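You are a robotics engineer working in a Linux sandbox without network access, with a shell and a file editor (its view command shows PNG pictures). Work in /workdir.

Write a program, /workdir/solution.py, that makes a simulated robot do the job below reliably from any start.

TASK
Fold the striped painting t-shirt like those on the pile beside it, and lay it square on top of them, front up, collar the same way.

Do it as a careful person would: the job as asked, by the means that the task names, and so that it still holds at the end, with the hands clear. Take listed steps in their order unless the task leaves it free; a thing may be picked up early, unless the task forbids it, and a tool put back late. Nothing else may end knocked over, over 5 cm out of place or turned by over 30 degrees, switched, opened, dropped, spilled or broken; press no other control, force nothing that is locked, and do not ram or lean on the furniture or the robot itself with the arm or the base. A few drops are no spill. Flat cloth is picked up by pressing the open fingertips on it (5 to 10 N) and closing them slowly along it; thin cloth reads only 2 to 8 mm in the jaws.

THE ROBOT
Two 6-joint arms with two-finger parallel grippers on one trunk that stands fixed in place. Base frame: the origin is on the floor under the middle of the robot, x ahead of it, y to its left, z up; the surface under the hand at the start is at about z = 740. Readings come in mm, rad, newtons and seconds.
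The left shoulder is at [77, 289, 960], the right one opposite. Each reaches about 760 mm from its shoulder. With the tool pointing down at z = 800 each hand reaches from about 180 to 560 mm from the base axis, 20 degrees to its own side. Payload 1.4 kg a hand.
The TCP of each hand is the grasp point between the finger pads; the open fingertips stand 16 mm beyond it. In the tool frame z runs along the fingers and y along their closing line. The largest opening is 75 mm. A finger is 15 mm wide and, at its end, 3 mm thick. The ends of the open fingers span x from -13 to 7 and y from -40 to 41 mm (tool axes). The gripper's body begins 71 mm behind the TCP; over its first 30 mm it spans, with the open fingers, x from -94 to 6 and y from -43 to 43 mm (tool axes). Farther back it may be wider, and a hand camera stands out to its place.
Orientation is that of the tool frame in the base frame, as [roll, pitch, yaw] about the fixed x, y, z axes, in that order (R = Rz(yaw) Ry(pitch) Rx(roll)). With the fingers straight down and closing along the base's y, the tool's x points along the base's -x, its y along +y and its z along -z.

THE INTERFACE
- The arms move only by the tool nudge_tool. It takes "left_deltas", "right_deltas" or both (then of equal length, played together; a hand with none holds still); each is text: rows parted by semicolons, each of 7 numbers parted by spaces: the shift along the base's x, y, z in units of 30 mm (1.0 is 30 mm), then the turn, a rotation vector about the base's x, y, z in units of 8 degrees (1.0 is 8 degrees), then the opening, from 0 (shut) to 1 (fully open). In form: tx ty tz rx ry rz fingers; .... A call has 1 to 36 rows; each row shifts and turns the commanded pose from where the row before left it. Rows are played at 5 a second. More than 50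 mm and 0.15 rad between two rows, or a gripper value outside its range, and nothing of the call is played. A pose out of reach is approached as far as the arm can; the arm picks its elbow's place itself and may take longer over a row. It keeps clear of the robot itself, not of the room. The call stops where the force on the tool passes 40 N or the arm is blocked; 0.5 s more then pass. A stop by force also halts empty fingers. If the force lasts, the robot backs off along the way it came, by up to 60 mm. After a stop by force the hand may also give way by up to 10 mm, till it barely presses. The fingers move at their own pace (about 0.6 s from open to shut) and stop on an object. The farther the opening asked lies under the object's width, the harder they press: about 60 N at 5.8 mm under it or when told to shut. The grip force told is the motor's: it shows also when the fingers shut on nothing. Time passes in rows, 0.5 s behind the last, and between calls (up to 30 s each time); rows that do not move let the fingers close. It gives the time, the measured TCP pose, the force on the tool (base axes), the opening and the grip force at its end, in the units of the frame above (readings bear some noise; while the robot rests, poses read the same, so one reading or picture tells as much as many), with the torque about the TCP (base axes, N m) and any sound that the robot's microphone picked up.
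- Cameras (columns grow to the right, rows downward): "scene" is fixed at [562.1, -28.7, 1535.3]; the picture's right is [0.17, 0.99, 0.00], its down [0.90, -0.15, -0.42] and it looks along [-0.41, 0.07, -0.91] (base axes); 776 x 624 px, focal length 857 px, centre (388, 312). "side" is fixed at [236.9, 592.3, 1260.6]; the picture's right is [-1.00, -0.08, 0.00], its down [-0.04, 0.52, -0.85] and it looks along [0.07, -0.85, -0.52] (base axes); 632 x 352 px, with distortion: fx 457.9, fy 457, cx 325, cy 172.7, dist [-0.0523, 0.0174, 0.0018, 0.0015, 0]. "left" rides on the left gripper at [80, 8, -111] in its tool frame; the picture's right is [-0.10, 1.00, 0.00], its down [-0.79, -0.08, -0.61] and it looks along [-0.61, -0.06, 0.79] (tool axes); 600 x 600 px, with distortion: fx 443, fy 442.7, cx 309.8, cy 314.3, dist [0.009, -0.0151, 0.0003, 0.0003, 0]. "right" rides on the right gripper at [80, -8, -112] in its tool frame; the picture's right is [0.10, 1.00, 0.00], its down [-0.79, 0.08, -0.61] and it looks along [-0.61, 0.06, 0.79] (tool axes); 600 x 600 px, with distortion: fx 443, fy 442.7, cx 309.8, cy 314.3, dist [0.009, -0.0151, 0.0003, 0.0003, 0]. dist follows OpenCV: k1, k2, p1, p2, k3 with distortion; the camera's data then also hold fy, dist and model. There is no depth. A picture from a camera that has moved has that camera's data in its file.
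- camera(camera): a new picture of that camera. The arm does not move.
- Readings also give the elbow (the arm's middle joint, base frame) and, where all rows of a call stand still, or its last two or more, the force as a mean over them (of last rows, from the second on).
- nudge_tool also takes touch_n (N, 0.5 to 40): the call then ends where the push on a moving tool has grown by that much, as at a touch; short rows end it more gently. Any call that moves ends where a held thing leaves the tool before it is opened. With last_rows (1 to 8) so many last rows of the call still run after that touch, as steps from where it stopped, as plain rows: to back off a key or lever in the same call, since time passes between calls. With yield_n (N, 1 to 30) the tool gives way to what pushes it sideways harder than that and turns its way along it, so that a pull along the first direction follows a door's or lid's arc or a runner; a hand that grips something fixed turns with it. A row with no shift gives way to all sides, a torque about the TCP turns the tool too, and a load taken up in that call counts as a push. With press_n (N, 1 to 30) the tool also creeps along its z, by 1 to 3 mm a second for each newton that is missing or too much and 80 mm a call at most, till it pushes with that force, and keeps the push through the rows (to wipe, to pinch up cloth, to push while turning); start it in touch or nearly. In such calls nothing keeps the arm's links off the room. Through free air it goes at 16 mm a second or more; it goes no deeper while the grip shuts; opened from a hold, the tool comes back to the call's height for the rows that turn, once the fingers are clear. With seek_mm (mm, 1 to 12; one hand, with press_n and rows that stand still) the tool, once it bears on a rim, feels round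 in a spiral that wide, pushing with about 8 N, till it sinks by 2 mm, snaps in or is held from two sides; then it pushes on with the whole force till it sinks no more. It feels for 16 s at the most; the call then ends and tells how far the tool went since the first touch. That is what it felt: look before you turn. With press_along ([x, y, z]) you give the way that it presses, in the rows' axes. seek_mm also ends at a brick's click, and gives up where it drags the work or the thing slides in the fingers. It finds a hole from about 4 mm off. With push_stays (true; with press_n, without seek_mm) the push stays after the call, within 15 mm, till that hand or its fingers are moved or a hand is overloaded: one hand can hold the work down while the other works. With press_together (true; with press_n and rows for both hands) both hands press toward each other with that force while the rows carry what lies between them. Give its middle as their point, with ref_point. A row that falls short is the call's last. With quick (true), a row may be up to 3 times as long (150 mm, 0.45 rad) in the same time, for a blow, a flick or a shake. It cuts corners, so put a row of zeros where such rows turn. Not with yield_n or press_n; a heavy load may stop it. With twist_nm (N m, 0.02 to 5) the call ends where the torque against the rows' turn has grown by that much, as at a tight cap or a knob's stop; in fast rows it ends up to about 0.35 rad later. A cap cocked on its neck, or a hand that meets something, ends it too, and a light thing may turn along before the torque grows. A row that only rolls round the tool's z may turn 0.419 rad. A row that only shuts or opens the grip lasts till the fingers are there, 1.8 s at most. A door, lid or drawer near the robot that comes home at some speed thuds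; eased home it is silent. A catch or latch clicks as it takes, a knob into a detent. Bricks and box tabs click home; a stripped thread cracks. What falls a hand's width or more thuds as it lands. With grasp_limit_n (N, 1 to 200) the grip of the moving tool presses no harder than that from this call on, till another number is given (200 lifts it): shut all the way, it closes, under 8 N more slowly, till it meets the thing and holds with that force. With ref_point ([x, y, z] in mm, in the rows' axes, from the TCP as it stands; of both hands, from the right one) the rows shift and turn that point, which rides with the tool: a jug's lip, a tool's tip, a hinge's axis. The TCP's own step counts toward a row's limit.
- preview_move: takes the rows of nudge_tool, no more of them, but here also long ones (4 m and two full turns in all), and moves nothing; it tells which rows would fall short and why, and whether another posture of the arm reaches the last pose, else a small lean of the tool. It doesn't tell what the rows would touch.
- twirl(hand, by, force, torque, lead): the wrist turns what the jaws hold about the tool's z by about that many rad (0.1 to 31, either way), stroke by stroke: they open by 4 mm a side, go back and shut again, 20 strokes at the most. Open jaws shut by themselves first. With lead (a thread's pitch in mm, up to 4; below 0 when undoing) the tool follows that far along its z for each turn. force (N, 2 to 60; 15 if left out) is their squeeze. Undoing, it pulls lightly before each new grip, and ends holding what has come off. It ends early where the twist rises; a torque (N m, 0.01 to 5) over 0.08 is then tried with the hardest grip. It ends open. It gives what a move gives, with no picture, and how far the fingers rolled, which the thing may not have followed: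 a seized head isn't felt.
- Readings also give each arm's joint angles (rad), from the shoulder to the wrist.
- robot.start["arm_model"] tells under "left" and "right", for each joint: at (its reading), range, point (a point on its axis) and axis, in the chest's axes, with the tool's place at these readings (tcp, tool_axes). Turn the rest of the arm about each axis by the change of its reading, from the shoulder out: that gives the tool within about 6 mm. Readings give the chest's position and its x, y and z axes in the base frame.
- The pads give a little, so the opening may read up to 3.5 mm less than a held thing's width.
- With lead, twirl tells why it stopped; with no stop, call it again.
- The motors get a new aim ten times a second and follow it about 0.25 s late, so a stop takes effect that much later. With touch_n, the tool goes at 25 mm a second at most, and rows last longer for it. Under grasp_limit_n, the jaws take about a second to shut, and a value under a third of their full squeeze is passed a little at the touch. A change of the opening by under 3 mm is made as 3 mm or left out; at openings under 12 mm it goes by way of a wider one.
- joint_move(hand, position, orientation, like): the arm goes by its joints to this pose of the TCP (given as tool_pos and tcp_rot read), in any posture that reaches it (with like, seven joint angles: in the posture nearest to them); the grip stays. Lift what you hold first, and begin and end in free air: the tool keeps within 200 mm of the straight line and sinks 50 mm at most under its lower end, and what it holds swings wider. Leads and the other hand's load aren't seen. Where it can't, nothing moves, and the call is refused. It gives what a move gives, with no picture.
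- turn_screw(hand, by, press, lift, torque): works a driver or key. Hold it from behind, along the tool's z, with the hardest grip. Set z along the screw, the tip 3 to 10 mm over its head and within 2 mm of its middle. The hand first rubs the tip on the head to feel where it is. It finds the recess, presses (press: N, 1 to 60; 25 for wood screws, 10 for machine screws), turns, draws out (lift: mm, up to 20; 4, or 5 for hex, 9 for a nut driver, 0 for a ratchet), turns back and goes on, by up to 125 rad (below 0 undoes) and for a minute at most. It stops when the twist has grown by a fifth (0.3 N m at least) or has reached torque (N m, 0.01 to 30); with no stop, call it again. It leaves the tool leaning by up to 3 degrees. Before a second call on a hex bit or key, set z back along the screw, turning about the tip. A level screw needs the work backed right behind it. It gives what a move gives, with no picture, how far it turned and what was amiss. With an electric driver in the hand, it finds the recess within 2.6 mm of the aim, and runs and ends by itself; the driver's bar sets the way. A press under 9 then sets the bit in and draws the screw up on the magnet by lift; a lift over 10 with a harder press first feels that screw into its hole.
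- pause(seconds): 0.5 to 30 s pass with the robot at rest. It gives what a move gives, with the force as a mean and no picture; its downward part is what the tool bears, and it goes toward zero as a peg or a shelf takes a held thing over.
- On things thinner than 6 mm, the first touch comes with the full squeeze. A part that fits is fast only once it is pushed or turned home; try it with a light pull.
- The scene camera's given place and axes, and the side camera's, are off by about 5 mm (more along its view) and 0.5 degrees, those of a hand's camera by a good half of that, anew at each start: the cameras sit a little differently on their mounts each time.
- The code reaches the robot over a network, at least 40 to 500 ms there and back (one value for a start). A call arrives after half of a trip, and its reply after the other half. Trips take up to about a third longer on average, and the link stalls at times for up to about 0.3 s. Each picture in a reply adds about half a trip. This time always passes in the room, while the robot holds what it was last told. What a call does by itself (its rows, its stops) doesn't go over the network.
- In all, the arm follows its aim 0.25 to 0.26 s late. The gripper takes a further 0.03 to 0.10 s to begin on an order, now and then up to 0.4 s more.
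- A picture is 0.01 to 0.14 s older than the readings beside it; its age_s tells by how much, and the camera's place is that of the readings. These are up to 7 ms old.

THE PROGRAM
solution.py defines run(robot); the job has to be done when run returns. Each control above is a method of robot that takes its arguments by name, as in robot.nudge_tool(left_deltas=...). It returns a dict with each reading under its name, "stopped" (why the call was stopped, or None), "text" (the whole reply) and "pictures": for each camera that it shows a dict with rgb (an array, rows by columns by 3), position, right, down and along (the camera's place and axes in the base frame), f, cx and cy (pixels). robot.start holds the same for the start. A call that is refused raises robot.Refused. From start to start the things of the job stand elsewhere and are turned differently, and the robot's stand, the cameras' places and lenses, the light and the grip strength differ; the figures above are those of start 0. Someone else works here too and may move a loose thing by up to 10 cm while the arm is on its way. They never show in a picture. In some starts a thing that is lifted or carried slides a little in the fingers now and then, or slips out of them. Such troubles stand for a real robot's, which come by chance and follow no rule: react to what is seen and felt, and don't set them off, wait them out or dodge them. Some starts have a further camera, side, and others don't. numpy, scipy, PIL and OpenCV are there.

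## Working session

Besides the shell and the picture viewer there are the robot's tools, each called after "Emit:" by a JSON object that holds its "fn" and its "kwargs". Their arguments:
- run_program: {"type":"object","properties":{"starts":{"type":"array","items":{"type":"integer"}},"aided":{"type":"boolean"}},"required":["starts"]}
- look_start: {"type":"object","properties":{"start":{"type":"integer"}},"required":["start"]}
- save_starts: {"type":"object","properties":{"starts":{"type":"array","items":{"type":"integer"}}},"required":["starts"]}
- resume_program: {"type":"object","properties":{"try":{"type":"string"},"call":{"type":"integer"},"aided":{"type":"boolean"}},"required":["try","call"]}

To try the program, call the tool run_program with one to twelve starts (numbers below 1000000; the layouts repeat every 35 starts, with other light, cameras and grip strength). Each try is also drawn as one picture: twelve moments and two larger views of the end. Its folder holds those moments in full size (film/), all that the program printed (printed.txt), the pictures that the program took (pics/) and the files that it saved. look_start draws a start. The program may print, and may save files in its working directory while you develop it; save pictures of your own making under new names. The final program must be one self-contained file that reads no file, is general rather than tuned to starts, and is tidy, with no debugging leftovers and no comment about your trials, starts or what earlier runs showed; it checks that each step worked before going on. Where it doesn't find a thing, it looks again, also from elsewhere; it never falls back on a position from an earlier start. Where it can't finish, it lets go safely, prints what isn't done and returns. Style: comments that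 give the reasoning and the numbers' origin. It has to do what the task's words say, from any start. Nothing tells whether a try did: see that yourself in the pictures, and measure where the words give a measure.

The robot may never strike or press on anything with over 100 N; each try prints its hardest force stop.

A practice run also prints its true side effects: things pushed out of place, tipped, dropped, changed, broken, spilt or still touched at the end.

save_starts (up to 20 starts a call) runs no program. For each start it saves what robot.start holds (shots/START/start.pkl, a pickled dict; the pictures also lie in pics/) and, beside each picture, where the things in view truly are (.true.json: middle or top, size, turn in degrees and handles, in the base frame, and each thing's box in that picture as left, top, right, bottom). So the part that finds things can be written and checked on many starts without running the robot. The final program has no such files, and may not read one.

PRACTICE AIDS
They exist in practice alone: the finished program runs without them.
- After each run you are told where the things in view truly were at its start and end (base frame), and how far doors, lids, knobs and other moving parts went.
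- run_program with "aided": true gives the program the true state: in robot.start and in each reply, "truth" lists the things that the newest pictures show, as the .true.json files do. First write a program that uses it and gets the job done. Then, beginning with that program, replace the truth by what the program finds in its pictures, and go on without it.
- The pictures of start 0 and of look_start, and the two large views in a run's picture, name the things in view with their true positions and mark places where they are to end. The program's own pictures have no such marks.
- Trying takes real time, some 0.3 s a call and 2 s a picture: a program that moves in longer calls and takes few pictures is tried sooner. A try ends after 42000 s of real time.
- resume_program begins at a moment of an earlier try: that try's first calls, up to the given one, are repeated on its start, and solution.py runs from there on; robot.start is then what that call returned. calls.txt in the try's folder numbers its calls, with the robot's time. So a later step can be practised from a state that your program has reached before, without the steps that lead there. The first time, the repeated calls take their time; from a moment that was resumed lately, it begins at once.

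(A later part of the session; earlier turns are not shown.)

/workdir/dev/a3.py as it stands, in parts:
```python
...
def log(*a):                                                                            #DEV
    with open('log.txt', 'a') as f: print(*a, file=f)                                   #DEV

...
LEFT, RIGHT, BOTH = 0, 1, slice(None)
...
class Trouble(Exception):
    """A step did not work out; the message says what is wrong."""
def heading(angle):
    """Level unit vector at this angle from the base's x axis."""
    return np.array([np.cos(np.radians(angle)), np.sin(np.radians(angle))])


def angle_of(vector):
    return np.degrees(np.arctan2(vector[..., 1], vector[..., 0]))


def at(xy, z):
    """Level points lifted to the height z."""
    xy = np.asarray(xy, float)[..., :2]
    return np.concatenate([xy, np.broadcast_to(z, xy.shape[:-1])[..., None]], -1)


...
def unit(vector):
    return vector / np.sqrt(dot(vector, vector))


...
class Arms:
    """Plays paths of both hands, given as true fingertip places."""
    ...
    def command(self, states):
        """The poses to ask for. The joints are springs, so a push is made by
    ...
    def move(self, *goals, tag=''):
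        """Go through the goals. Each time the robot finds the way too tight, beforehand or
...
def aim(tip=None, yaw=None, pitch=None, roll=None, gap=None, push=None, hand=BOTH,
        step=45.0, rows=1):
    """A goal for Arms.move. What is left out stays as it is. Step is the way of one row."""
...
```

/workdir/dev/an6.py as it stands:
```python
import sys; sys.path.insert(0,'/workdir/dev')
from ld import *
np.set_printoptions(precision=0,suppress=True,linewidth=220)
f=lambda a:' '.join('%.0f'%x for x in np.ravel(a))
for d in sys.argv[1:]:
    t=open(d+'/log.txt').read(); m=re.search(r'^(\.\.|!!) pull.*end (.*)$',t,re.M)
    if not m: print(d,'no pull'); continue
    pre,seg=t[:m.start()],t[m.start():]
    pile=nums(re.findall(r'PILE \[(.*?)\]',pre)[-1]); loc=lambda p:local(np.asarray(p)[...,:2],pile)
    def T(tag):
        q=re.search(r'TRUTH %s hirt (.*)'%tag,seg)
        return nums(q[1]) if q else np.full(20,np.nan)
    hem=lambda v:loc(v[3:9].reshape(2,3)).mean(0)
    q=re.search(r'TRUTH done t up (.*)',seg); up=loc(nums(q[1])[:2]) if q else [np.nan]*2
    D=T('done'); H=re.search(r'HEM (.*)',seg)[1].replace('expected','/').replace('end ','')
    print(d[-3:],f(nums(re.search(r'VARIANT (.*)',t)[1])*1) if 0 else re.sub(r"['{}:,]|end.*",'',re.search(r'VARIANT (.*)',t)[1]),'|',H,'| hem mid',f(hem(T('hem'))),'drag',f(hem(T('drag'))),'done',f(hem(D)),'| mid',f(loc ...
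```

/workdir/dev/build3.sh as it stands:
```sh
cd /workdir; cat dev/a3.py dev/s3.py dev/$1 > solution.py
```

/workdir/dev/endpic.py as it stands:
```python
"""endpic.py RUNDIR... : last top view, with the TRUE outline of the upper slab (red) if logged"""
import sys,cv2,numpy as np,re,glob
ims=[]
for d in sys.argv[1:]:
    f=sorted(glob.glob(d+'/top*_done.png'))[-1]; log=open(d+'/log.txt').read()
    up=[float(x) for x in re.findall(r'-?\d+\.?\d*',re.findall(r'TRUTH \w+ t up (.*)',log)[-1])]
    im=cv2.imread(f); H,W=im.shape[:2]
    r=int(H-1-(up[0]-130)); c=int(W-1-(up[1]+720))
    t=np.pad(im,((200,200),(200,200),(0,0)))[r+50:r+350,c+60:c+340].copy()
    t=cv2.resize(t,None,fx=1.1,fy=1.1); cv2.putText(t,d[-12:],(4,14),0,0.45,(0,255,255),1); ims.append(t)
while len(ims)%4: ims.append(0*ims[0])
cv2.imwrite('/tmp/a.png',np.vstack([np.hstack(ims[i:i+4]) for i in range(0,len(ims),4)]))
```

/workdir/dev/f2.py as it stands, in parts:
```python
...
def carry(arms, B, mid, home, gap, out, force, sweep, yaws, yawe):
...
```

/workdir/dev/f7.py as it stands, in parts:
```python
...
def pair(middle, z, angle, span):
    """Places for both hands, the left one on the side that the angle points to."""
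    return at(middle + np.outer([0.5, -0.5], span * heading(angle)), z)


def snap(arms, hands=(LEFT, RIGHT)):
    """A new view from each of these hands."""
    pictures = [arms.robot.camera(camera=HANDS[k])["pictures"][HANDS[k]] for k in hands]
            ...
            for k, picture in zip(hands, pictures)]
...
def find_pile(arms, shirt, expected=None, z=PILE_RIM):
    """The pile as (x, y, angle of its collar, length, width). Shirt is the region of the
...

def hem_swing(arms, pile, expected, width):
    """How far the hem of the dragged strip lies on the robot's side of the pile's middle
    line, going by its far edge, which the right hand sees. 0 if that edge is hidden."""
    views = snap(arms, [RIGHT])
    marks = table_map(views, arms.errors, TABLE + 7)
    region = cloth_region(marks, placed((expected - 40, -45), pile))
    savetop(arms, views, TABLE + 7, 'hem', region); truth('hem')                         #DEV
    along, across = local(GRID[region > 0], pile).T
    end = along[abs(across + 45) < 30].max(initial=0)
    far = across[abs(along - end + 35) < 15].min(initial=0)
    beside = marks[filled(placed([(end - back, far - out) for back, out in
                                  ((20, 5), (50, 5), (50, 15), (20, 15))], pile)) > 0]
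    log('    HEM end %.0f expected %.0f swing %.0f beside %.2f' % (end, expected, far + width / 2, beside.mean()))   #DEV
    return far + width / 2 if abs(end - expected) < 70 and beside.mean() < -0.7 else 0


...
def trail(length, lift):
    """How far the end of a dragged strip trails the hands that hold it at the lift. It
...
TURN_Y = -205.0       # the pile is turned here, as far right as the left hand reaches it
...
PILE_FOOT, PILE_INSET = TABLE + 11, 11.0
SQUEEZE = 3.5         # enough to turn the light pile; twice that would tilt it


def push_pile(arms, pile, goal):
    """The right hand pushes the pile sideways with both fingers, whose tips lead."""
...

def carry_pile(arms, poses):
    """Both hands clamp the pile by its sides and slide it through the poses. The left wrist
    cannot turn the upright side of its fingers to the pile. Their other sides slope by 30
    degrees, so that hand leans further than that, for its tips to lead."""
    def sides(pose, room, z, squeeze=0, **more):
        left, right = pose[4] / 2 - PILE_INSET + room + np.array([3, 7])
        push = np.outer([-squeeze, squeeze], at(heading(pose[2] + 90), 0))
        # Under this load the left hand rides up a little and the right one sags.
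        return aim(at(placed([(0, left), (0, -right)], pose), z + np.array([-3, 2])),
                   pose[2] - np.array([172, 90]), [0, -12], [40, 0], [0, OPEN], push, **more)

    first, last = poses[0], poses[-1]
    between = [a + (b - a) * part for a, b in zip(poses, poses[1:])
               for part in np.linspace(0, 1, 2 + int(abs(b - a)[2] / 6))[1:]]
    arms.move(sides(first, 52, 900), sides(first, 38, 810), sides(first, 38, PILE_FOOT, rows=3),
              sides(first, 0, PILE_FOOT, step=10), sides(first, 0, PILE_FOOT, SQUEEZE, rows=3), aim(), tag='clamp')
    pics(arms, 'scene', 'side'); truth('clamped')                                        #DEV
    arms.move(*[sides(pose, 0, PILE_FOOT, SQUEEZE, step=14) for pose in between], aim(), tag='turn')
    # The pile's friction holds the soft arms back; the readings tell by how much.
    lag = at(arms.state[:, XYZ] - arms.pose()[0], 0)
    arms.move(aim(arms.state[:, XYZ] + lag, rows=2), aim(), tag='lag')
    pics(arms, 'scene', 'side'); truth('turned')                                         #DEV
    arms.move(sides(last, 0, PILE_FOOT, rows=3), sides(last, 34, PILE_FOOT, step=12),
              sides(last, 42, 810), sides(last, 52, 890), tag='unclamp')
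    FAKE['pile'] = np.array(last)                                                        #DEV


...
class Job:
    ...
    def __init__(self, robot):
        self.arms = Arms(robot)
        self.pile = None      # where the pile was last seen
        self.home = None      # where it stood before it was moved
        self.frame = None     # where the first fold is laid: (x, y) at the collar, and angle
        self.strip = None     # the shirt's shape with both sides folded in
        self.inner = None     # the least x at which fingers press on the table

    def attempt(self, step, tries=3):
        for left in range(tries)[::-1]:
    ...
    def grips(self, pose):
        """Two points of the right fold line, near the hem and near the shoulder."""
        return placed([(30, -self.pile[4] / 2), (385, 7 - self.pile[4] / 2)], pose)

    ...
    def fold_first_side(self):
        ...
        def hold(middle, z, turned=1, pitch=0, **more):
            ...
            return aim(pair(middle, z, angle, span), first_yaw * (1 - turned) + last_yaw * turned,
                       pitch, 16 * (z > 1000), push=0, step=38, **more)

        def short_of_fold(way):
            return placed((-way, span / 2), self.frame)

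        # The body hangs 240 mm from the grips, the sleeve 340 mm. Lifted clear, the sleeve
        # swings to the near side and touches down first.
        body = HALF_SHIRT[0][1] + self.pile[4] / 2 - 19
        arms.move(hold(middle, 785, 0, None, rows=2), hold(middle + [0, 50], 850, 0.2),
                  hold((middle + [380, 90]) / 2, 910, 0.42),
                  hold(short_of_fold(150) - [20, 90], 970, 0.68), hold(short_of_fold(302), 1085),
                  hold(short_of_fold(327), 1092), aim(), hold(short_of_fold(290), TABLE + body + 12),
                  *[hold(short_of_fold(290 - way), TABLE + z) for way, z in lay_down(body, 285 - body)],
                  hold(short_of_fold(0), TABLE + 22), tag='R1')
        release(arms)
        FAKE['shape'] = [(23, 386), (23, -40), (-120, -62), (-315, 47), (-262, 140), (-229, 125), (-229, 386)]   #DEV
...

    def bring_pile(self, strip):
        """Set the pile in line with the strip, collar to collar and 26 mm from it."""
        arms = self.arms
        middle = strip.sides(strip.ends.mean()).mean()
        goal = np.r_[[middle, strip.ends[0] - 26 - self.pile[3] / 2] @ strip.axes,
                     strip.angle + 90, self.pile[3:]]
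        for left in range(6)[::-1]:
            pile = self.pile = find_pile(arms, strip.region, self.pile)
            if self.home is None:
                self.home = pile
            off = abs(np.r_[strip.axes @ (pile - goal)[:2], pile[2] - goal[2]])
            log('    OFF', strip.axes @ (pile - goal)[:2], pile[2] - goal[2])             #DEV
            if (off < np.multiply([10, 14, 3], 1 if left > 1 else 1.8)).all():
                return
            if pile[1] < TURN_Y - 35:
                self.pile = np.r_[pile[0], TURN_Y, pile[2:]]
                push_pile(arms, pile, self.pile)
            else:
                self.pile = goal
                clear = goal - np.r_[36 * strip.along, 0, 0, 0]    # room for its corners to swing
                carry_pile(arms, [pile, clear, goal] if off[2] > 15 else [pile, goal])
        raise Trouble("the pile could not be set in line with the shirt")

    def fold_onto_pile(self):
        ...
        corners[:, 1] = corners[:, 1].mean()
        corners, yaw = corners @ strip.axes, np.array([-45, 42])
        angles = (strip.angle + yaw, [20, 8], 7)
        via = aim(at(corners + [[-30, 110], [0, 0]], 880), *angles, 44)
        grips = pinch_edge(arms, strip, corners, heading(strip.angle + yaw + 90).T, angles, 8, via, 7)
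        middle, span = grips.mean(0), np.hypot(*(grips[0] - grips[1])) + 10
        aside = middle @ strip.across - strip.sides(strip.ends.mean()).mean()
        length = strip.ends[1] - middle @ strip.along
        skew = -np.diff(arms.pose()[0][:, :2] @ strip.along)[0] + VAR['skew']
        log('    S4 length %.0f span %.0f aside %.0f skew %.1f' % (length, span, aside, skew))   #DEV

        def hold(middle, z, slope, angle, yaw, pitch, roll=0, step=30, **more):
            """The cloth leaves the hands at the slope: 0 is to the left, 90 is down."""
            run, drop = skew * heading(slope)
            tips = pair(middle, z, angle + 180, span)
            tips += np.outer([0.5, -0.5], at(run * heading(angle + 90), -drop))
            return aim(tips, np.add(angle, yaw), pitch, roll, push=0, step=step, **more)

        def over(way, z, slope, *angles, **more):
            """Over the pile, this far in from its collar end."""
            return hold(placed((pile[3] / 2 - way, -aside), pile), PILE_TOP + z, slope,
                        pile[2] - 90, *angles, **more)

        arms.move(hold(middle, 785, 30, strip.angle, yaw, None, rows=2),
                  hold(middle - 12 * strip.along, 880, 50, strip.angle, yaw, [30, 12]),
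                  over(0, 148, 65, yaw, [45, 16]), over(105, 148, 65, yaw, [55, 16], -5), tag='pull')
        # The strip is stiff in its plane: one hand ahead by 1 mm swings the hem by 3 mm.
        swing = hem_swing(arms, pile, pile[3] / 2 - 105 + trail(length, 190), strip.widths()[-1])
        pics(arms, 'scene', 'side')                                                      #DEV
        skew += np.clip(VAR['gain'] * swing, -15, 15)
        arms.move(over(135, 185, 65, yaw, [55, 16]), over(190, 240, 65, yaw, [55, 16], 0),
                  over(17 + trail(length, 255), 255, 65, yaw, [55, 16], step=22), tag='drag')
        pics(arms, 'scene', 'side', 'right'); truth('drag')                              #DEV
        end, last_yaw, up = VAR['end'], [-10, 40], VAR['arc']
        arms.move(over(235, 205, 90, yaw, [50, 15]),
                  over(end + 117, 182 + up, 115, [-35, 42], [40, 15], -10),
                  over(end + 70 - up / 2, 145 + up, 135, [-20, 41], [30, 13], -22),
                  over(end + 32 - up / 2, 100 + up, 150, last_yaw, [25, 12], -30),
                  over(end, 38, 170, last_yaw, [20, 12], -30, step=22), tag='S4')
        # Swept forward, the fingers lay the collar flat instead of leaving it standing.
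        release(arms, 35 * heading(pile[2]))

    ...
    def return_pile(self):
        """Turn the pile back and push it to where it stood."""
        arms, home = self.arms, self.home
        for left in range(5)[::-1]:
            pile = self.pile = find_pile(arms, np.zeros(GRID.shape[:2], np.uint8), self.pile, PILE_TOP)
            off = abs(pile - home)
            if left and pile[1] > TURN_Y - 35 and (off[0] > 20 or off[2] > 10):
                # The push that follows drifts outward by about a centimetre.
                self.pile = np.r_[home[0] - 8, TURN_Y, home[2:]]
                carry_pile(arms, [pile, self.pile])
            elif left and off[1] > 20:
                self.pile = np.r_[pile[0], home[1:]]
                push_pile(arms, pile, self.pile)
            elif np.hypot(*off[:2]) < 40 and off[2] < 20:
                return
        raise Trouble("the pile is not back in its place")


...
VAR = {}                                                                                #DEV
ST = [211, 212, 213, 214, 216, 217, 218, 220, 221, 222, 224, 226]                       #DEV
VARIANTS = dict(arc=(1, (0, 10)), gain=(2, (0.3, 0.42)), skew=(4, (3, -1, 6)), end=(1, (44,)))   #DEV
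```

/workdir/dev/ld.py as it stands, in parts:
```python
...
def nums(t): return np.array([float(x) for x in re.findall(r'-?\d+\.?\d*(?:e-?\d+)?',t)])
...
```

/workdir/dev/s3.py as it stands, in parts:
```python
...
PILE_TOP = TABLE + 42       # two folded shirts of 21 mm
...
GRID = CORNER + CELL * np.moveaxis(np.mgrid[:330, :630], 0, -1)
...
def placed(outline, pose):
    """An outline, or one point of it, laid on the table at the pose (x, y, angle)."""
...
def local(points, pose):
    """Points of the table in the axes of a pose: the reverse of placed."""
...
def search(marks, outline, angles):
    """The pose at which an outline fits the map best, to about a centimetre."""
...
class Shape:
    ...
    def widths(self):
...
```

View /tmp/a.png

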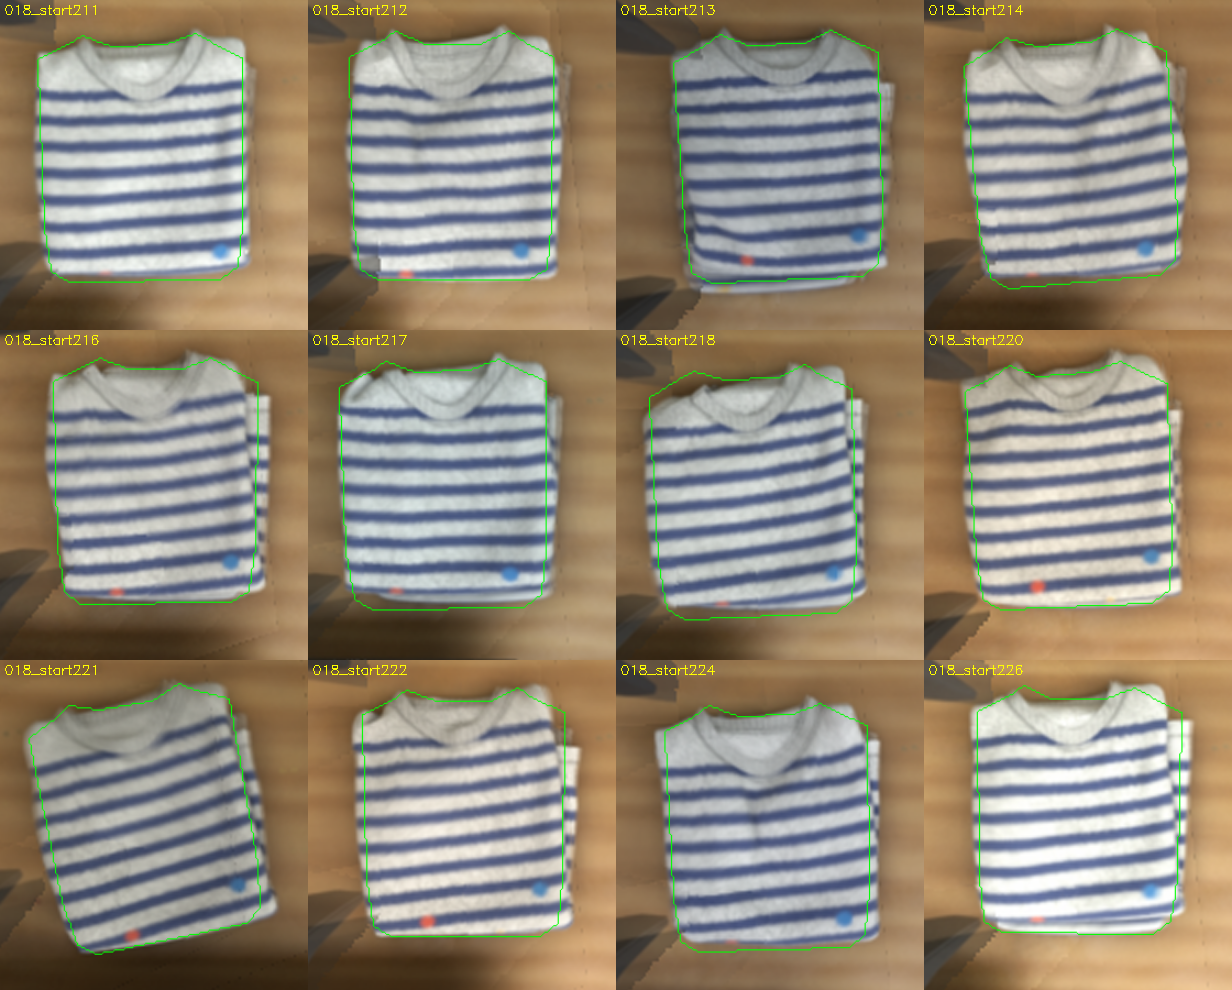

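```bash
cd /workdir; cat > dev/an7.py <<'E'
import sys; sys.path.insert(0,'/workdir/dev')
from ld import *
f=lambda a:' '.join('%4.0f'%x for x in np.ravel(a))
X=[]
for d in sys.argv[1:]:
    t=open(d+'/log.txt').read(); m=re.search(r'^(\.\.|!!) drag.*end (.*)$',t,re.M)
    if not m: continue
    pre,seg=t[:m.start()],t[m.start():]
    pile=nums(re.findall(r'PILE \[(.*?)\]',pre)[-1]); loc=lambda p:local(np.asarray(p)[...,:2],pile)
    i=[q.start() for q in re.finditer('GRIP',pre)][-1]
    g=nums(re.findall(r'^(?:\.\.|!!) pinch .*end (.*)$',pre,re.M)[-1]).reshape(2,6)[:,:3]+nums(re.findall(r'off \[(.*?)\]',pre[:i])[-1]).reshape(2,3)
    s0=-np.diff(g[:,:2]@heading(float(re.findall(r'SHAPE angle (\S+)',pre)[-1])+90))[0]
    q=re.search(r'^(\.\.|!!) S4 .*end (.*)$',seg,re.M); e=nums(q[2]).reshape(2,6)[:,:3]+nums(re.search(r'off \[(.*?)\]',seg[q.start():])[1]).reshape(2,3); h=loc(e)
    D=nums(re.search(r'TRUTH done hirt (.*)',seg)[1]); neck=loc(D[15:17]); hem=loc(D[3:9].reshape(2,3)).mean(0)
    ts=nums(re.findall(r'TRUTH shape hirt (.*)',pre)[-1]); sa=float(re.findall(r'SHAPE angle (\S+)',pre)[-1]); n0=-(ts[15:17]-g[:,:2].mean(0))@np.array([heading(sa+90),heading(sa)]).T
    X.append([neck[1],h[:,1].mean(),(h[1,0]-h[0,0])-s0,hem[1],n0[1],neck[0]-h[:,0].mean(),n0[0],hem[0],h[:,0].mean(),D[17],'018' in d]); print(d[-12:],f(X[-1]))
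X=np.array(X,float); N='neck_v hands_v dskew hem_v neck0_v neck_u-hands neck0_u hem_u hands_u neck_z new'.split(); print(N)
for y,cs in ((0,[2]),(0,[1,2,4]),(0,[1,2,3,4]),(0,[1,2,3,4,10]),(5,[6,10])):
    A=np.c_[X[:,cs],np.ones(len(X))]; c=np.linalg.lstsq(A,X[:,y],rcond=None)[0]; print(N[y],[N[k] for k in cs],np.round(c,2).tolist(),'res %.1f'%np.sqrt(((A@c-X[:,y])**2).sum()/(len(X)-len(c))))
E
python3 dev/an7.py runs/016_* runs/017_* runs/018_* | tail -31; echo; awk '/RESULT/{f=1} f' runs/018_start221/log.txt | grep -E 'PILE|t up|t low|TROUBLE|CUT' | cut -c1-130 | sed 's/  */ /g' | head -24
```

```text
016_start172   18    0    9  -34   11   35   25   76   66  793    0
017_start180    8    1   -2    5    5   46   29   91   68  783    0
017_start184    3   -1   -2    4   10   40   23   93   64  788    0
017_start188    6   -1   -5   27    9   28   23   82   63  796    0
017_start190    0   -0   -5   32    4   35   29   85   64  786    0
017_start193   -4    2   -8   44    7   31   31   76   65  787    0
017_start195   -0   -0   -3    9   -0   41   24   88   64  789    0
017_start196   13    0   -6   24   11   37   23   80   61  787    0
017_start199   14    0   -3   23   10   36   27   74   64  783    0
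017_start205    3   -2   -4   23    6   33   22   88   63  789    0
017_start206    4   -1   -3   47    9   25   25   59   61  783    0
017_start207    2   -4   -3   -6    7   29   29   94   64  802    0
017_start209   -5    1   -4   26    6   34   31   85   64  787    0
018_start211   10    2    2    9    6   47   24   88   67  782    1
018_start212   20    2    1    5    8   48   15   77   69  782    1
018_start213    9    1   -7  -11    5   65   25   88   67  781    1
018_start214   20    0    7   12    8   47   22   93   66  782    1
018_start216   24   -0   -3   -6   12   52   20   92   67  780    1
018_start217   19    3   -1   12    9   47   24   97   67  789    1
018_start218   21    3    1    6    6   44   22   90   69  786    1
018_start220   11    3   -4   -3    5   66   26   77   65  773    1
018_start221   14    2    2   -1    6   50   27   68   66  780    1
018_start222   15    3    2   -8    5   55   25   76   68  772    1
018_start224    8    1    3   -4    4   42   19   84   67  783    1
018_start226   19    2    2   -3   10   55   21  102   69  769    1
['neck_v', 'hands_v', 'dskew', 'hem_v', 'neck0_v', 'neck_u-hands', 'neck0_u', 'hem_u', 'hands_u', 'neck_z', 'new']
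neck_v ['dskew'] [0.93, 10.7] res 7.6
neck_v ['hands_v', 'dskew', 'neck0_v'] [0.58, 0.57, 1.46, -0.83] res 5.7
neck_v ['hands_v', 'dskew', 'hem_v', 'neck0_v'] [0.44, 0.43, -0.1, 1.39, 0.39] res 5.5
neck_v ['hands_v', 'dskew', 'hem_v', 'neck0_v', 'new'] [0.57, 0.42, -0.07, 1.44, 7.51, -2.95] res 4.0
neck_u-hands ['neck0_u', 'new'] [1.09, 18.58, 8.29] res 6.4

 PILE [ 429. -177.4 83.1 237.5 207.5] meant [ 427.1 -185. 82. 228.5 186.6] agree 0.85 0.97 stripes [19. 52. 54. 45.]
 TRUTH pile t up [ 425. -185. 771.] [-8.] [0]
 CUT 13 tips [ 294.9 -162. 888.7 569.8 -196.5 883. ] w [ 0. 74.8]
 TRUTH clamped t up [ 420. -185. 771.] [-7.] [0]
 TRUTH turned t up [ 319. -199. 771.] [-74.] [0]
 PILE [ 325.1 -193.3 16.8 243.8 210.1] meant [ 317.7 -205. 1.2 228.5 186.6] agree 0.91 0.98 stripes [18. 42. 51. 48.]
 TRUTH pile t up [ 319. -199. 771.] [-74.] [0]
 TRUTH clamped t up [ 318. -195. 771.] [-71.] [0]
 TRUTH turned t up [ 320. -196. 771.] [-75.] [0]
 PILE [ 326.5 -190.7 15.9 243.3 210. ] meant [ 317.7 -205. 1.2 228.5 186.6] agree 0.91 0.98 stripes [23. 43. 51. 47.]
 TRUTH pile t up [ 320. -197. 771.] [-75.] [0]
 TRUTH clamped t up [ 319. -192. 771.] [-72.] [0]
 TRUTH turned t up [ 321. -195. 771.] [-76.] [0]
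 PILE [ 328.4 -189.3 14.7 244.6 210.8] meant [ 317.7 -205. 1.2 228.5 186.6] agree 0.91 0.98 stripes [16. 43. 55. 45.]
 TRUTH pile t up [ 322. -196. 771.] [-76.] [0]
 TRUTH clamped t up [ 321. -191. 771.] [-73.] [0]
 TRUTH turned t up [ 323. -196. 771.] [-78.] [0]
 PILE [ 329.7 -190.5 12.6 243.8 210.4] meant [ 317.7 -205. 1.2 228.5 186.6] agree 0.91 0.98 stripes [20. 49. 54. 46.]
 TRUTH pile t up [ 323. -196. 771.] [-78.] [0]
TROUBLE return_pile the pile is not back in its place
 PILE [ 330.3 -190.7 13. 244.4 209.5] meant [ 329.7 -190.5 12.6 228.5 186.6] agree 0.89 0.98 stripes [21. 49. 55. 47.]
 TRUTH pile t up [ 323. -196. 771.] [-78.] [0]
 TRUTH clamped t up [ 322. -192. 771.] [-75.] [0]
 TRUTH turned t up [ 325. -196. 771.] [-78.] [0]
```

```bash
cd /workdir; cat > dev/an8.py <<'E'
import sys,re,numpy as np
def nums(t): return np.array([float(x) for x in re.findall(r'-?\d+\.?\d*(?:e-?\d+)?',t)])
for d in sys.argv[1:]:
    L=open(d+'/log.txt').read().split('\n'); out=[]; home=None
    for i,l in enumerate(L):
        if l.startswith('    PILE'):
            p=nums(re.search(r'PILE \[(.*?)\]',l)[1]); q=re.search(r'meant \[(.*?)\]',l); m=nums(q[1]) if q else p
            if last if home is not None else True: out.append('%s(%d,%d,%d)'%(last if home is not None else '',*(p-m)[:3].round()) if home is not None else 'x%d'%p[0])
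            home=p; last=''
        elif re.match(r'(\.\.|!!) turn',l): last='C'
        elif re.match(r'(\.\.|!!) push',l): last='P'
        elif re.match(r'(\.\.|!!) S4',l): out.append('||')
    print(d[-3:],' '.join(out)[:150])
E
python3 dev/an8.py runs/017_* runs/018_*; grep -E '^(\.\.|!!) (clamp|turn|lag)|off' runs/018_start221/log.txt | awk '/(clamp|turn|lag) /{print; getline; print}' | sed -n '7,18p' | sed 's/  */ /g; s/slack.stand.table.gap//' | cut -c1-150
```

```text
180 x328 P(-1,0,2) C(-5,-4,2) || || C(13,15,6) P(18,7,2)
184 x429 P(1,-5,2) C(-3,5,2) || C(1,8,6) P(9,-5,-3)
188 x331 P(1,-4,1) C(-6,-25,-2) C(1,0,-1) || C(2,12,3) P(0,2,-2)
190 x333 P(-3,-2,2) C(1,2,1) || C(-1,14,4) P(8,5,-1)
193 x378 P(-6,2,2) C(-2,-10,1) || C(3,18,4) P(1,8,2)
195 x329 P(-1,-8,2) C(0,-3,0) || C(3,3,6) P(13,0,1)
196 x328 P(1,-4,2) C(-3,-13,3) C(-1,2,2) || C(3,11,7) P(10,2,0)
199 x328 P(4,-6,1) C(-10,-47,2) C(-4,-5,3) || || C(5,10,6) P(3,2,2)
205 x373 P(4,-1,2) C(-6,-9,3) C(-3,5,4) C(-2,4,4) || C(-6,10,6) P(6,-8,1)
206 x328 P(0,-6,2) C(-21,-58,-7) C(-19,-44,0) C(-13,-22,0) || C(11,18,4) P(-1,6,-4)
207 x332 P(4,-3,1) C(-4,-14,-2) C(0,0,2) || C(11,7,3) P(14,-3,-2)
209 x330 P(2,-2,2) C(-5,-18,2) C(-1,4,2) || C(-4,11,3) P(1,7,-2)
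211 x329 P(0,-3,2) C(-5,1,0) || C(1,17,8) P(11,9,0)
212 x326 P(0,-2,2) C(-4,-5,-1) || || C(5,12,6) P(16,10,0)
213 x383 P(1,-4,2) C(-1,-33,-11) C(-1,-6,3) C(3,2,3) || C(14,-2,3) P(16,-10,1)
214 x328 P(4,-4,1) C(-3,-2,2) || C(5,7,6) P(9,-1,3)
216 x331 P(1,-5,1) C(-2,-10,0) || C(13,5,8) P(8,-3,-2)
217 x333 P(2,-2,2) C(-3,0,2) || C(2,18,6) P(5,8,0)
218 x329 P(4,-8,1) C(-9,-20,2) C(-6,5,2) || C(2,13,11) C(3,12,6) P(8,10,1)
220 x381 P(0,-5,2) C(-9,-16,-1) C(-4,0,2) || C(5,6,8) P(24,2,2)
221 x328 P(4,-2,2) C(-19,-26,-5) C(-16,-18,1) C(-13,-10,3) || C(7,12,16) C(9,14,15) C(11,16,14) C(12,14,11) C(14,15,10) C(14,16,11) C(14,14,10) C(14,15,10
222 x329 P(3,-5,1) C(-5,-1,1) || C(7,6,4) P(7,0,-1)
224 x380 P(2,-5,2) C(-16,-43,0) C(-11,-21,3) C(-7,-6,3) || C(-1,6,6) P(10,-1,0)
226 x329 P(2,-4,2) C(-5,-10,2) || C(16,4,3) P(13,1,-2)
.. clamp  [ 6. 32. 48. 21.] spare 22 of 28 end [ 339. -178. 748. -99. -2. 38. 507. -226. 753. -16. 2. 0.]
.. clamp  [12. 45. 54. 45.] spare 33 of 12 end [ 339. -178. 748. -102. -1. 34. 507. -226. 753. -16. 9. 0.]
.. turn  [ 6. 44. 47. 20.] spare 0 of 4 end [ 356. -159. 748. -93. 0. 40. 528. -192. 753. -11. -0. 0.]
 off [ 0.5 -5.3 4.9 -3.9 -0.8 1.6] F [-2.0, -4.7, 0.1] [-6.0, -1.7, 1.8] w [ 0. 75.]
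.. lag  [ 8. 43. 47. 23.] spare 0 of 3 end [ 356. -154. 748. -93. 0. 40. 532. -191. 753. -11. 1. 0.]
 off [ 2.1 -6. 1. -6.5 -0.5 -2. ] F [-0.5, -6.6, -1.0] [3.1, -0.9, 0.5] w [ 0. 75.]
.. clamp  [ 7. 30. 49. 20.] spare 22 of 28 end [ 340. -178. 748. -96. 1. 39. 512. -209. 753. -10. 5. 0.]
.. clamp  [34. 43. 54. 47.] spare 33 of 14 end [ 340. -178. 748. -98. 2. 35. 512. -209. 753. -11. 10. 0.]
.. turn  [ 6. 44. 47. 20.] spare 0 of 4 end [ 356. -159. 748. -93. 0. 40. 528. -192. 753. -11. -0. 0.]
 off [ 2.7 -5.6 4.6 -5. -0.3 2.6] F [-3.4, 2.3, 1.2] [-6.6, -2.2, 2.6] w [ 0. 75.]
.. lag  [ 8. 41. 47. 22.] spare 0 of 3 end [ 354. -154. 748. -93. 0. 40. 533. -192. 753. -11. 1. 0.]
 off [ 5.4 -7.9 2.2 -8.3 0.8 0.7] F [-0.6, -5.1, -0.6] [0.9, -0.1, 1.3] w [ 0. 75.]
```

```bash
cd /workdir; cat > dev/an9.py <<'E'
import sys; sys.path.insert(0,'/workdir/dev')
from ld import *
class Rb: start=pickle.load(open('/workdir/shots/9/start.pkl','rb'))
arms=Arms(Rb); rows=[]
for d in sys.argv[1:]:
    t=open(d+'/log.txt').read(); s4=t.find(' S4 slack'); n=0
    for m in re.finditer(r'^(\.\.|!!) turn .*end (.*)$',t,re.M):
        pre,seg=t[:m.start()],t[m.start():]
        def inward(e,o):
            e=nums(e).reshape(2,6); o=nums(o).reshape(2,3); u=unit(e[1,:2]-e[0,:2]); return e,u,o[0,:2]@u,-o[1,:2]@u,o[0,2],o[1,2]
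        e,u,a,b,za,zb=inward(re.findall(r'^(?:\.\.|!!) clamp .*end (.*)$',pre,re.M)[-1],re.findall(r'off \[(.*?)\]',pre)[-1])
        st=np.zeros((2,10)); st[:,:6]=e; s2=st.copy(); s2[0,7:9]=u; s2[1,7:9]=-u
        tip=lambda s:(lambda c:c[0]+16*c[1][...,2])(arms.command(s)); g=(tip(s2)-tip(st))[:,:2]@u*[1,-1]
        e2,u2,a2,b2,za2,zb2=inward(m[2],re.search(r'off \[(.*?)\]',seg)[1])
        q=re.search(r'PILE \[(.*?)\] meant \[(.*?)\]',seg); err=(nums(q[1])-nums(q[2]))[:3]
        turn=angle_of(u2)-angle_of(u); n+=1
        if abs(turn)>30: rows.append((int(m.start()>s4>0),a+b,a2+b2,g.sum(),za2,zb2,*err,int(d[-3:])))
for r in sorted(rows,key=lambda r:(r[0],r[2])): print(' '.join('%5.1f'%x for x in r))
print('back, inward clamp, inward turn, mm/N, zL, zR, err')
E
python3 dev/an9.py runs/017_* runs/018_*
```

```text
  0.0   3.4  -8.9   8.1  -0.5   0.3  -9.4 -19.5   2.4 218.0
  0.0  -0.9  -7.9   8.1   1.0  -2.9   0.6   1.5   1.2 190.0
  0.0  -0.3  -7.5   8.3  -0.2   3.6 -16.1 -43.1   0.5 224.0
  0.0  -5.7  -7.1   8.1  -3.6  -0.8  -4.9 -10.4   1.6 226.0
  0.0  -0.8  -6.4   8.1  -0.6   0.7  -5.9  -9.1   3.4 205.0
  0.0   3.8  -6.2   8.2  11.0  -5.8  -0.3  -3.0  -0.4 195.0
  0.0  -3.1  -5.7   8.1  -0.6   0.4  -9.9 -47.2   1.5 199.0
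  0.0  -3.5  -5.6   8.0  -0.8   1.9  -4.7  -3.5   2.2 180.0
  0.0  -0.8  -5.3   8.1   2.0  -1.1  -6.3 -25.3  -1.5 188.0
  0.0  -3.1  -5.2   8.1  -0.5  -1.0  -2.9 -13.0   3.1 196.0
  0.0  -1.3  -4.7   8.1  -2.2   2.0  -4.8  -1.2   1.3 222.0
  0.0  -5.5  -4.6   8.1  -2.7  -4.1  -3.0  -0.5   1.6 217.0
  0.0   1.1  -4.6   8.1  -0.9   1.4  -5.0 -17.9   2.1 209.0
  0.0  -1.5  -4.2   8.1   0.4  -0.7  -3.4  -2.5   2.0 214.0
  0.0   0.8  -4.1   8.7   1.0  -0.7  -3.2   4.9   1.9 184.0
  0.0   0.8  -3.9   8.2  -0.5  -1.3  -9.0 -15.7  -1.1 220.0
  0.0  -2.2  -3.7   8.2  -2.9   0.5  -2.2 -10.4   0.7 193.0
  0.0  -4.0  -3.0   8.1  -0.5   0.7  -1.5  -9.6   0.1 216.0
  0.0  -1.2  -2.9   8.1   0.4   0.7  -5.3   0.6  -0.4 211.0
  0.0   2.3  -1.8   8.1  -0.4  -0.3  -4.5 -14.5  -1.6 207.0
  0.0  -5.7   0.0   8.2   1.7   7.6  -0.8 -32.9 -10.9 213.0
  0.0  -4.1   0.8   8.0  -3.6  -3.8  -4.4  -5.1  -1.1 212.0
  0.0   5.1   1.3   8.0  -0.9   0.5 -18.7 -26.5  -4.9 221.0
  0.0   2.2   3.9   8.1  -0.2  -1.0 -21.1 -57.9  -6.8 206.0
  1.0  -7.9  -6.1   8.9  -4.7  -5.4  15.5   4.2   3.4 226.0
  1.0  -6.6  -5.8   7.9  -4.7  -7.6   2.2  17.7   6.2 217.0
  1.0  -4.1  -5.0   8.7  -3.5  -5.2  12.8   4.6   7.8 216.0
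  1.0  -5.5  -4.6   8.6  -3.1  -4.8   3.2  11.1   7.1 196.0
  1.0  -1.4  -4.5   8.7  -3.5  -8.3   5.2  11.5   6.5 212.0
  1.0  -8.5  -3.7   8.8  -0.6  -4.8  13.3  14.8   6.0 180.0
  1.0   6.0  -2.9   9.8  -2.2   1.5   7.4  11.7  15.6 221.0
  1.0  -1.5  -2.5   8.8  -2.8  -6.4   1.0  17.0   8.0 211.0
  1.0  -9.4  -2.3   8.1  -3.7  -3.6  -0.9  13.9   4.2 190.0
  1.0  -5.8  -2.2   8.6  -1.9  -2.1   7.3   5.8   4.5 222.0
  1.0  -3.8  -1.7   8.6  -2.9  -4.8   2.9  17.6   3.5 193.0
  1.0  -4.6  -1.4   9.6  -6.1  -8.9   5.0  10.1   6.0 199.0
  1.0  -6.5  -1.0   8.6  -3.7  -2.3   5.3   7.4   5.5 214.0
  1.0  -5.7  -0.8   8.6  -0.6  -2.6  -1.2   6.5   6.1 224.0
  1.0  -7.0  -0.8   8.4  -1.2  -5.1  -6.3  10.1   6.4 205.0
  1.0  -6.5   0.5   8.6   0.4  -4.2   5.2   6.1   8.3 220.0
  1.0  -3.5   0.5   8.2  -5.1  -0.9  -3.7  11.0   2.9 209.0
  1.0  -3.5   0.7   8.7  -3.8  -5.2   2.5  12.0   2.9 188.0
  1.0  -6.9   0.9   9.0  -0.8  -5.0   0.8   8.3   5.6 184.0
  1.0  -6.7   1.2   8.2  -4.5  -5.2   1.5  12.9  10.6 218.0
  1.0  -2.8   2.5   8.9  -3.2  -2.3  10.6   7.0   3.3 207.0
  1.0  -8.2   2.7   8.3   1.2  -6.0   3.2   3.0   5.6 195.0
  1.0   5.1   3.4   9.5  -0.6  -0.8  11.0  17.6   3.7 206.0
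  1.0  -5.8   3.7   8.6  -0.9   8.9  13.5  -1.9   3.2 213.0
back, inward clamp, inward turn, mm/N, zL, zR, err
```

```bash
cd /workdir; python3 - <<'E'
import glob,re,numpy as np
np.set_printoptions(precision=0,suppress=True,linewidth=200)
def nums(t): return np.array([float(x) for x in re.findall(r'-?\d+\.?\d*(?:e-?\d+)?',t)])
for d in sorted(glob.glob('runs/018_*'))+['runs/017_start195','runs/017_start206']:
    L=open(d+'/log.txt').read().split('\n'); D={}; tag=''
    for l in L:
        m=re.match(r'\[(.*?)\] rows',l)
        if m: tag=m[1]
        if l.startswith('     off'): D.setdefault(tag,[]).append(nums(l)[:6])
    s=lambda k,c:' '.join('%d'%round(x[c]) for x in D.get(k,[]))
    print(d[-3:],'R: hover',s('hover',5),'| clamp',s('clamp',5),'| turn',s('turn',5),'| lag',s('lag',5),'|| L: hover',s('hover',2),'| clamp',s('clamp',2),'| turn',s('turn',2)) if d[-3:]!='221' else 0
E
grep -E 'TRUTH (pile|clamped|turned|done) t|^\[(push|turn|S4)' runs/018_start213/log.txt | sed 's/  */ /g; s/TRUTH//' | cut -c1-60 | paste -sd' ' | fold -w 220
```

```text
211 R: hover -2 4 2 | clamp -1 2 | turn 1 -6 | lag -2 -5 || L: hover -1 2 2 | clamp 0 2 | turn 0 -3
212 R: hover -3 4 2 | clamp 1 -3 | turn -4 -8 | lag -4 -9 || L: hover -2 2 0 | clamp -1 1 | turn -4 -4
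213 R: hover -2 4 3 | clamp 1 0 8 7 | turn 8 3 7 9 | lag 8 2 8 9 || L: hover 2 5 0 | clamp 2 1 2 0 | turn 2 2 0 -1
214 R: hover -6 0 0 | clamp -3 2 | turn -1 -2 | lag -4 -4 || L: hover -2 3 -1 | clamp -1 3 | turn 0 -4
216 R: hover -5 4 -3 | clamp -1 -3 | turn 1 -5 | lag -3 -5 || L: hover 0 2 1 | clamp 1 1 | turn 0 -4
217 R: hover -4 0 -4 | clamp -5 -4 | turn -4 -8 | lag -10 -7 || L: hover 0 3 1 | clamp -2 2 | turn -3 -5
218 R: hover -6 3 -2 | clamp -3 2 1 -4 | turn 0 -4 -5 -4 | lag -7 -6 -3 -4 || L: hover 1 2 1 | clamp 2 1 1 2 | turn 0 -1 -4 0
220 R: hover -5 4 1 | clamp -3 -2 2 | turn -1 -4 -4 | lag -2 -4 -4 || L: hover 2 3 1 | clamp 3 1 1 | turn 0 -1 0
222 R: hover -5 4 5 | clamp 0 2 | turn 2 -2 | lag -4 -2 || L: hover 1 3 1 | clamp 1 2 | turn -2 -2
224 R: hover -3 2 3 | clamp -1 2 2 3 | turn 4 1 -2 -3 | lag 1 -7 -3 -3 || L: hover 2 2 0 | clamp 2 6 3 4 | turn 0 -1 -2 -1
226 R: hover -5 3 1 | clamp 1 -1 | turn -1 -5 | lag -1 -6 || L: hover 0 3 2 | clamp -2 -2 | turn -4 -5
195 R: hover -5 4 4 | clamp -3 -3 | turn -6 -6 | lag -7 -6 || L: hover 1 3 2 | clamp 6 5 | turn 11 1
206 R: hover -9 5 5 | clamp -2 2 3 3 | turn -1 3 2 -1 | lag -1 0 2 -1 || L: hover 1 3 2 | clamp 2 6 3 7 | turn 0 2 -1 -1
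  pile t up [ 380. -475. 771.] [-89.] [0]   pile t up [ 380. -475. 771.] [-89.] [0]   pile t up [ 380. -475. 771.] [-89.] [0] [push] rows 36 t=98.5 real 19  [push] rows 17 t=102.5 real 17    pile t up [ 380. -210. 771.] 
[-87.] [0]   clamped t up [ 381. -210. 771.] [-85.] [0] [turn] rows 17 t=124.0 real 19    turned t up [ 421. -199. 771.] [-11.] [0]   pile t up [ 421. -199. 771.] [-10.] [0]   clamped t up [ 423. -198. 771.] [-8.] [0] [t
urn] rows 5 t=146.6 real 6    turned t up [ 422. -169. 771.] [1.] [0]   pile t up [ 423. -169. 771.] [1.] [0]   clamped t up [ 423. -166. 771.] [-3.] [1] [turn] rows 5 t=172.0 real 7    turned t up [ 428. -164. 771.] [-1
0.] [0]   pile t up [ 430. -165. 771.] [-9.] [0] [S4] rows 16 t=204.2 real 161    done t up [ 430. -165. 771.] [-9.] [0]   pile t up [ 430. -165. 771.] [-9.] [0]   clamped t up [ 435. -165. 771.] [-8.] [0] [turn] rows 27
 t=232.2 real 206    turned t up [ 383. -199. 772.] [-86.] [0]   pile t up [ 383. -199. 771.] [-86.] [0] [push] rows 35 t=254.5 real 108    pile t up [ 393. -474. 771.] [-90.] [0]   done t up [ 393. -474. 771.] [-90.] [0
]
```

```bash
cd /workdir; cp dev/f7.py dev/f8.py; python3 - <<'E'
s=open('dev/f8.py').read()
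def rep(a,b):
    global s
    assert s.count(a)==1,(s.count(a),a); s=s.replace(a,b)
def between(a,b,new):
    global s
    i=s.index(a); j=s.index(b,i); s=s[:i]+new+s[j:]
# hem look
between('def hem_swing(','    views = snap(arms, [RIGHT])','''def find_hem(arms, pile, expected):
    """The far corner of the dragged strip's hem, in the pile's axes. Only the right hand
    sees it, past the cloth that it holds; if it is hidden, it is taken to be as expected."""
''')
rep("placed((expected - 40, -45), pile))","placed(expected + [-40, 45], pile))")
between("    log('    HEM end","\n\n# ----","""    log('    HEM end %.0f expected %.0f swing %.0f beside %.2f' % (end, expected[0], far - expected[1], beside.mean()))   #DEV
    seen = abs(end - expected[0]) < 50 and beside.mean() < -0.7
    return np.array([end, far]) if seen else expected
""")
between("        swing = hem_swing(","        arms.move(over(135","""        expected = np.array([pile[3] / 2 - 105 + trail(length, 190), -strip.widths()[-1] / 2])
        late, swing = find_hem(arms, pile, expected) - expected
        skew += np.clip(0.45 * swing, -15, 15)
""")
rep("over(17 + trail(length, 255), 255,","over(17 + trail(length, 255) + 0.7 * late, 255,")
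rep(" + VAR['skew']","")
between("        def hold(middle, z, slope, angle","        arms.move(hold(middle, 785, 30",'''        def hold(middle, z, slope, angle, yaw, pitch, roll=0, step=30, askew=0, **more):
            """The cloth leaves the hands at the slope: 0 is to the left, 90 is down."""
            run, drop = (skew + askew) * heading(slope)
            tips = pair(middle, z, angle + 180, span)
            tips += np.outer([0.5, -0.5], at(run * heading(angle + 90), -drop))
            return aim(tips, np.add(angle, yaw), pitch, roll, push=0, step=step, **more)

        def over(way, z, slope, *angles, out=0, **more):
            """Over the pile, this far in from its collar end, and out from the robot. The
            upper half, 185 mm long, can go out only by turning about the fold."""
            return hold(placed((pile[3] / 2 - way, -aside - out), pile), PILE_TOP + z, slope,
                        pile[2] - 90, *angles, askew=-out * span / 185, **more)

''')
between("        end, last_yaw, up = VAR","        # Swept forward",'''        end, last_yaw, bow = VAR['end'], [-10, 40], VAR['bow']
        arms.move(over(238, 205, 90, yaw, [50, 15], out=0.4 * bow),
                  over(end + 113, 182, 115, [-35, 42], [40, 15], -10, out=3 + 0.9 * bow),
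                  over(end + 68, 145, 135, [-20, 41], [30, 13], -22, out=4 + bow),
                  over(end + 30, 100, 150, last_yaw, [25, 12], -30, out=5 + 0.7 * bow),
                  over(end, 38, 170, last_yaw, [20, 12], -30, out=5, step=22), tag='S4')
''')
# first fold 4 mm further in
rep("placed([(30, -self.pile[4] / 2), (385, 7 - self.pile[4] / 2)], pose)","placed([(30, 4 - self.pile[4] / 2), (385, 11 - self.pile[4] / 2)], pose)")
rep("self.pile[4] / 2 - 19","self.pile[4] / 2 - 23")
# squeeze
rep("SQUEEZE = 3.5         # enough to turn the light pile; twice that would tilt it\n","")
rep("def carry_pile(arms, poses):","def carry_pile(arms, poses, squeeze):")
s=s.replace("PILE_FOOT, SQUEEZE,","PILE_FOOT, squeeze,")
rep("carry_pile(arms, [pile, clear, goal] if off[2] > 15 else [pile, goal])","self.carry([pile, clear, goal] if off[2] > 15 else [pile, goal])")
rep("        self.inner = None     # the least x at which fingers press on the table\n","        self.inner = None     # the least x at which fingers press on the table\n        self.squeeze = 4.0    # the force of the next clamp on the pile\n")
rep("    def bring_pile(self, strip):",'''    def carry(self, poses):
        """The joints' friction takes an unknown part of the squeeze, so each further clamp
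        is firmer. Above 6 N it would tilt the light pile."""
        self.pile = poses[-1]
        carry_pile(self.arms, poses, self.squeeze)
        self.squeeze = min(self.squeeze + 0.8, 6)

    def push(self, y, angle):
        pile, self.pile = self.pile, np.r_[self.pile[0], y, angle, self.pile[3:]]
        push_pile(self.arms, pile, self.pile)

    def bring_pile(self, strip):''')
rep("""                self.pile = np.r_[pile[0], TURN_Y, pile[2:]]
                push_pile(arms, pile, self.pile)
            else:
                self.pile = goal
""","""                self.push(TURN_Y, pile[2])
            else:
""")
between("        for left in range(5)[::-1]:\n            pile = self.pile = find_pile(arms, np.zeros",'        raise Trouble("the pile is not back','''        for left in range(6)[::-1]:
            pile = self.pile = find_pile(arms, np.zeros(GRID.shape[:2], np.uint8), self.pile, PILE_TOP)
            off, within_reach = abs(pile - home), pile[1] > TURN_Y - 35
            # A push squares the pile by itself, but does not mend its x.
            astray = (off[[0, 2]] > ([20, 16] if within_reach and left > 3 else [35, 22])).any()
            if not astray and off[1] < 20:
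                return
            if left and astray and within_reach:
                # The push that follows drifts outward by about a centimetre.
                self.carry([pile, np.r_[home[0] - 8, TURN_Y, home[2:]]])
            elif left:
                self.push(TURN_Y if astray else home[1], home[2])
''')
a=s.index("ST = [211")
s=s[:a]+'''ST = [227, 229, 233, 235, 236, 237, 238, 239, 243, 256, 248, 241]                       #DEV
VARIANTS = dict(bow=(1, (0, 20, 35)), end=(1, (57,)))   #DEV
'''
open('dev/f8.py','w').write(s)
E
bash dev/build3.sh f8.py; python3 dev/dry3.py 17,20,9 '!!|FAILED|S4 s|HEM|SLIDE' 2>&1 | grep -v -i -E 'warn|_mean|ret =' | cut -c1-190
```

```text
17 time 235 cpu 7.2
    SLIDE [-52 -44] [271.1 214.2 277.4 -64.2]
    HEM end 519 expected 348 swing 66 beside 0.00
.. S4 slack/stand/table/gap [  8.  86. 120.  14.] spare 0 of 16 end [ 366. -123.  818.  -21.   24.  -35.  525. -133.  822.   29.   11.  -24.]
20 time 237 cpu 7.1
    SLIDE [-72  -8] [ 291.8  133.1  300.4 -145.2]
    HEM end 456 expected 348 swing 73 beside 0.00
.. S4 slack/stand/table/gap [  8.  86. 120.  14.] spare 0 of 16 end [ 366. -123.  818.  -21.   24.  -35.  525. -133.  822.   29.   11.  -24.]
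9 time 234 cpu 6.7
    SLIDE [-60 -44] [328.7 234.6 328.3 -35.6]
    HEM end 506 expected 348 swing 25 beside 0.00
.. S4 slack/stand/table/gap [  8. 109. 119.  15.] spare 0 of 16 end [ 390. -124.  818.  -20.   24.  -36.  549. -132.  822.   29.   11.  -24.]
```

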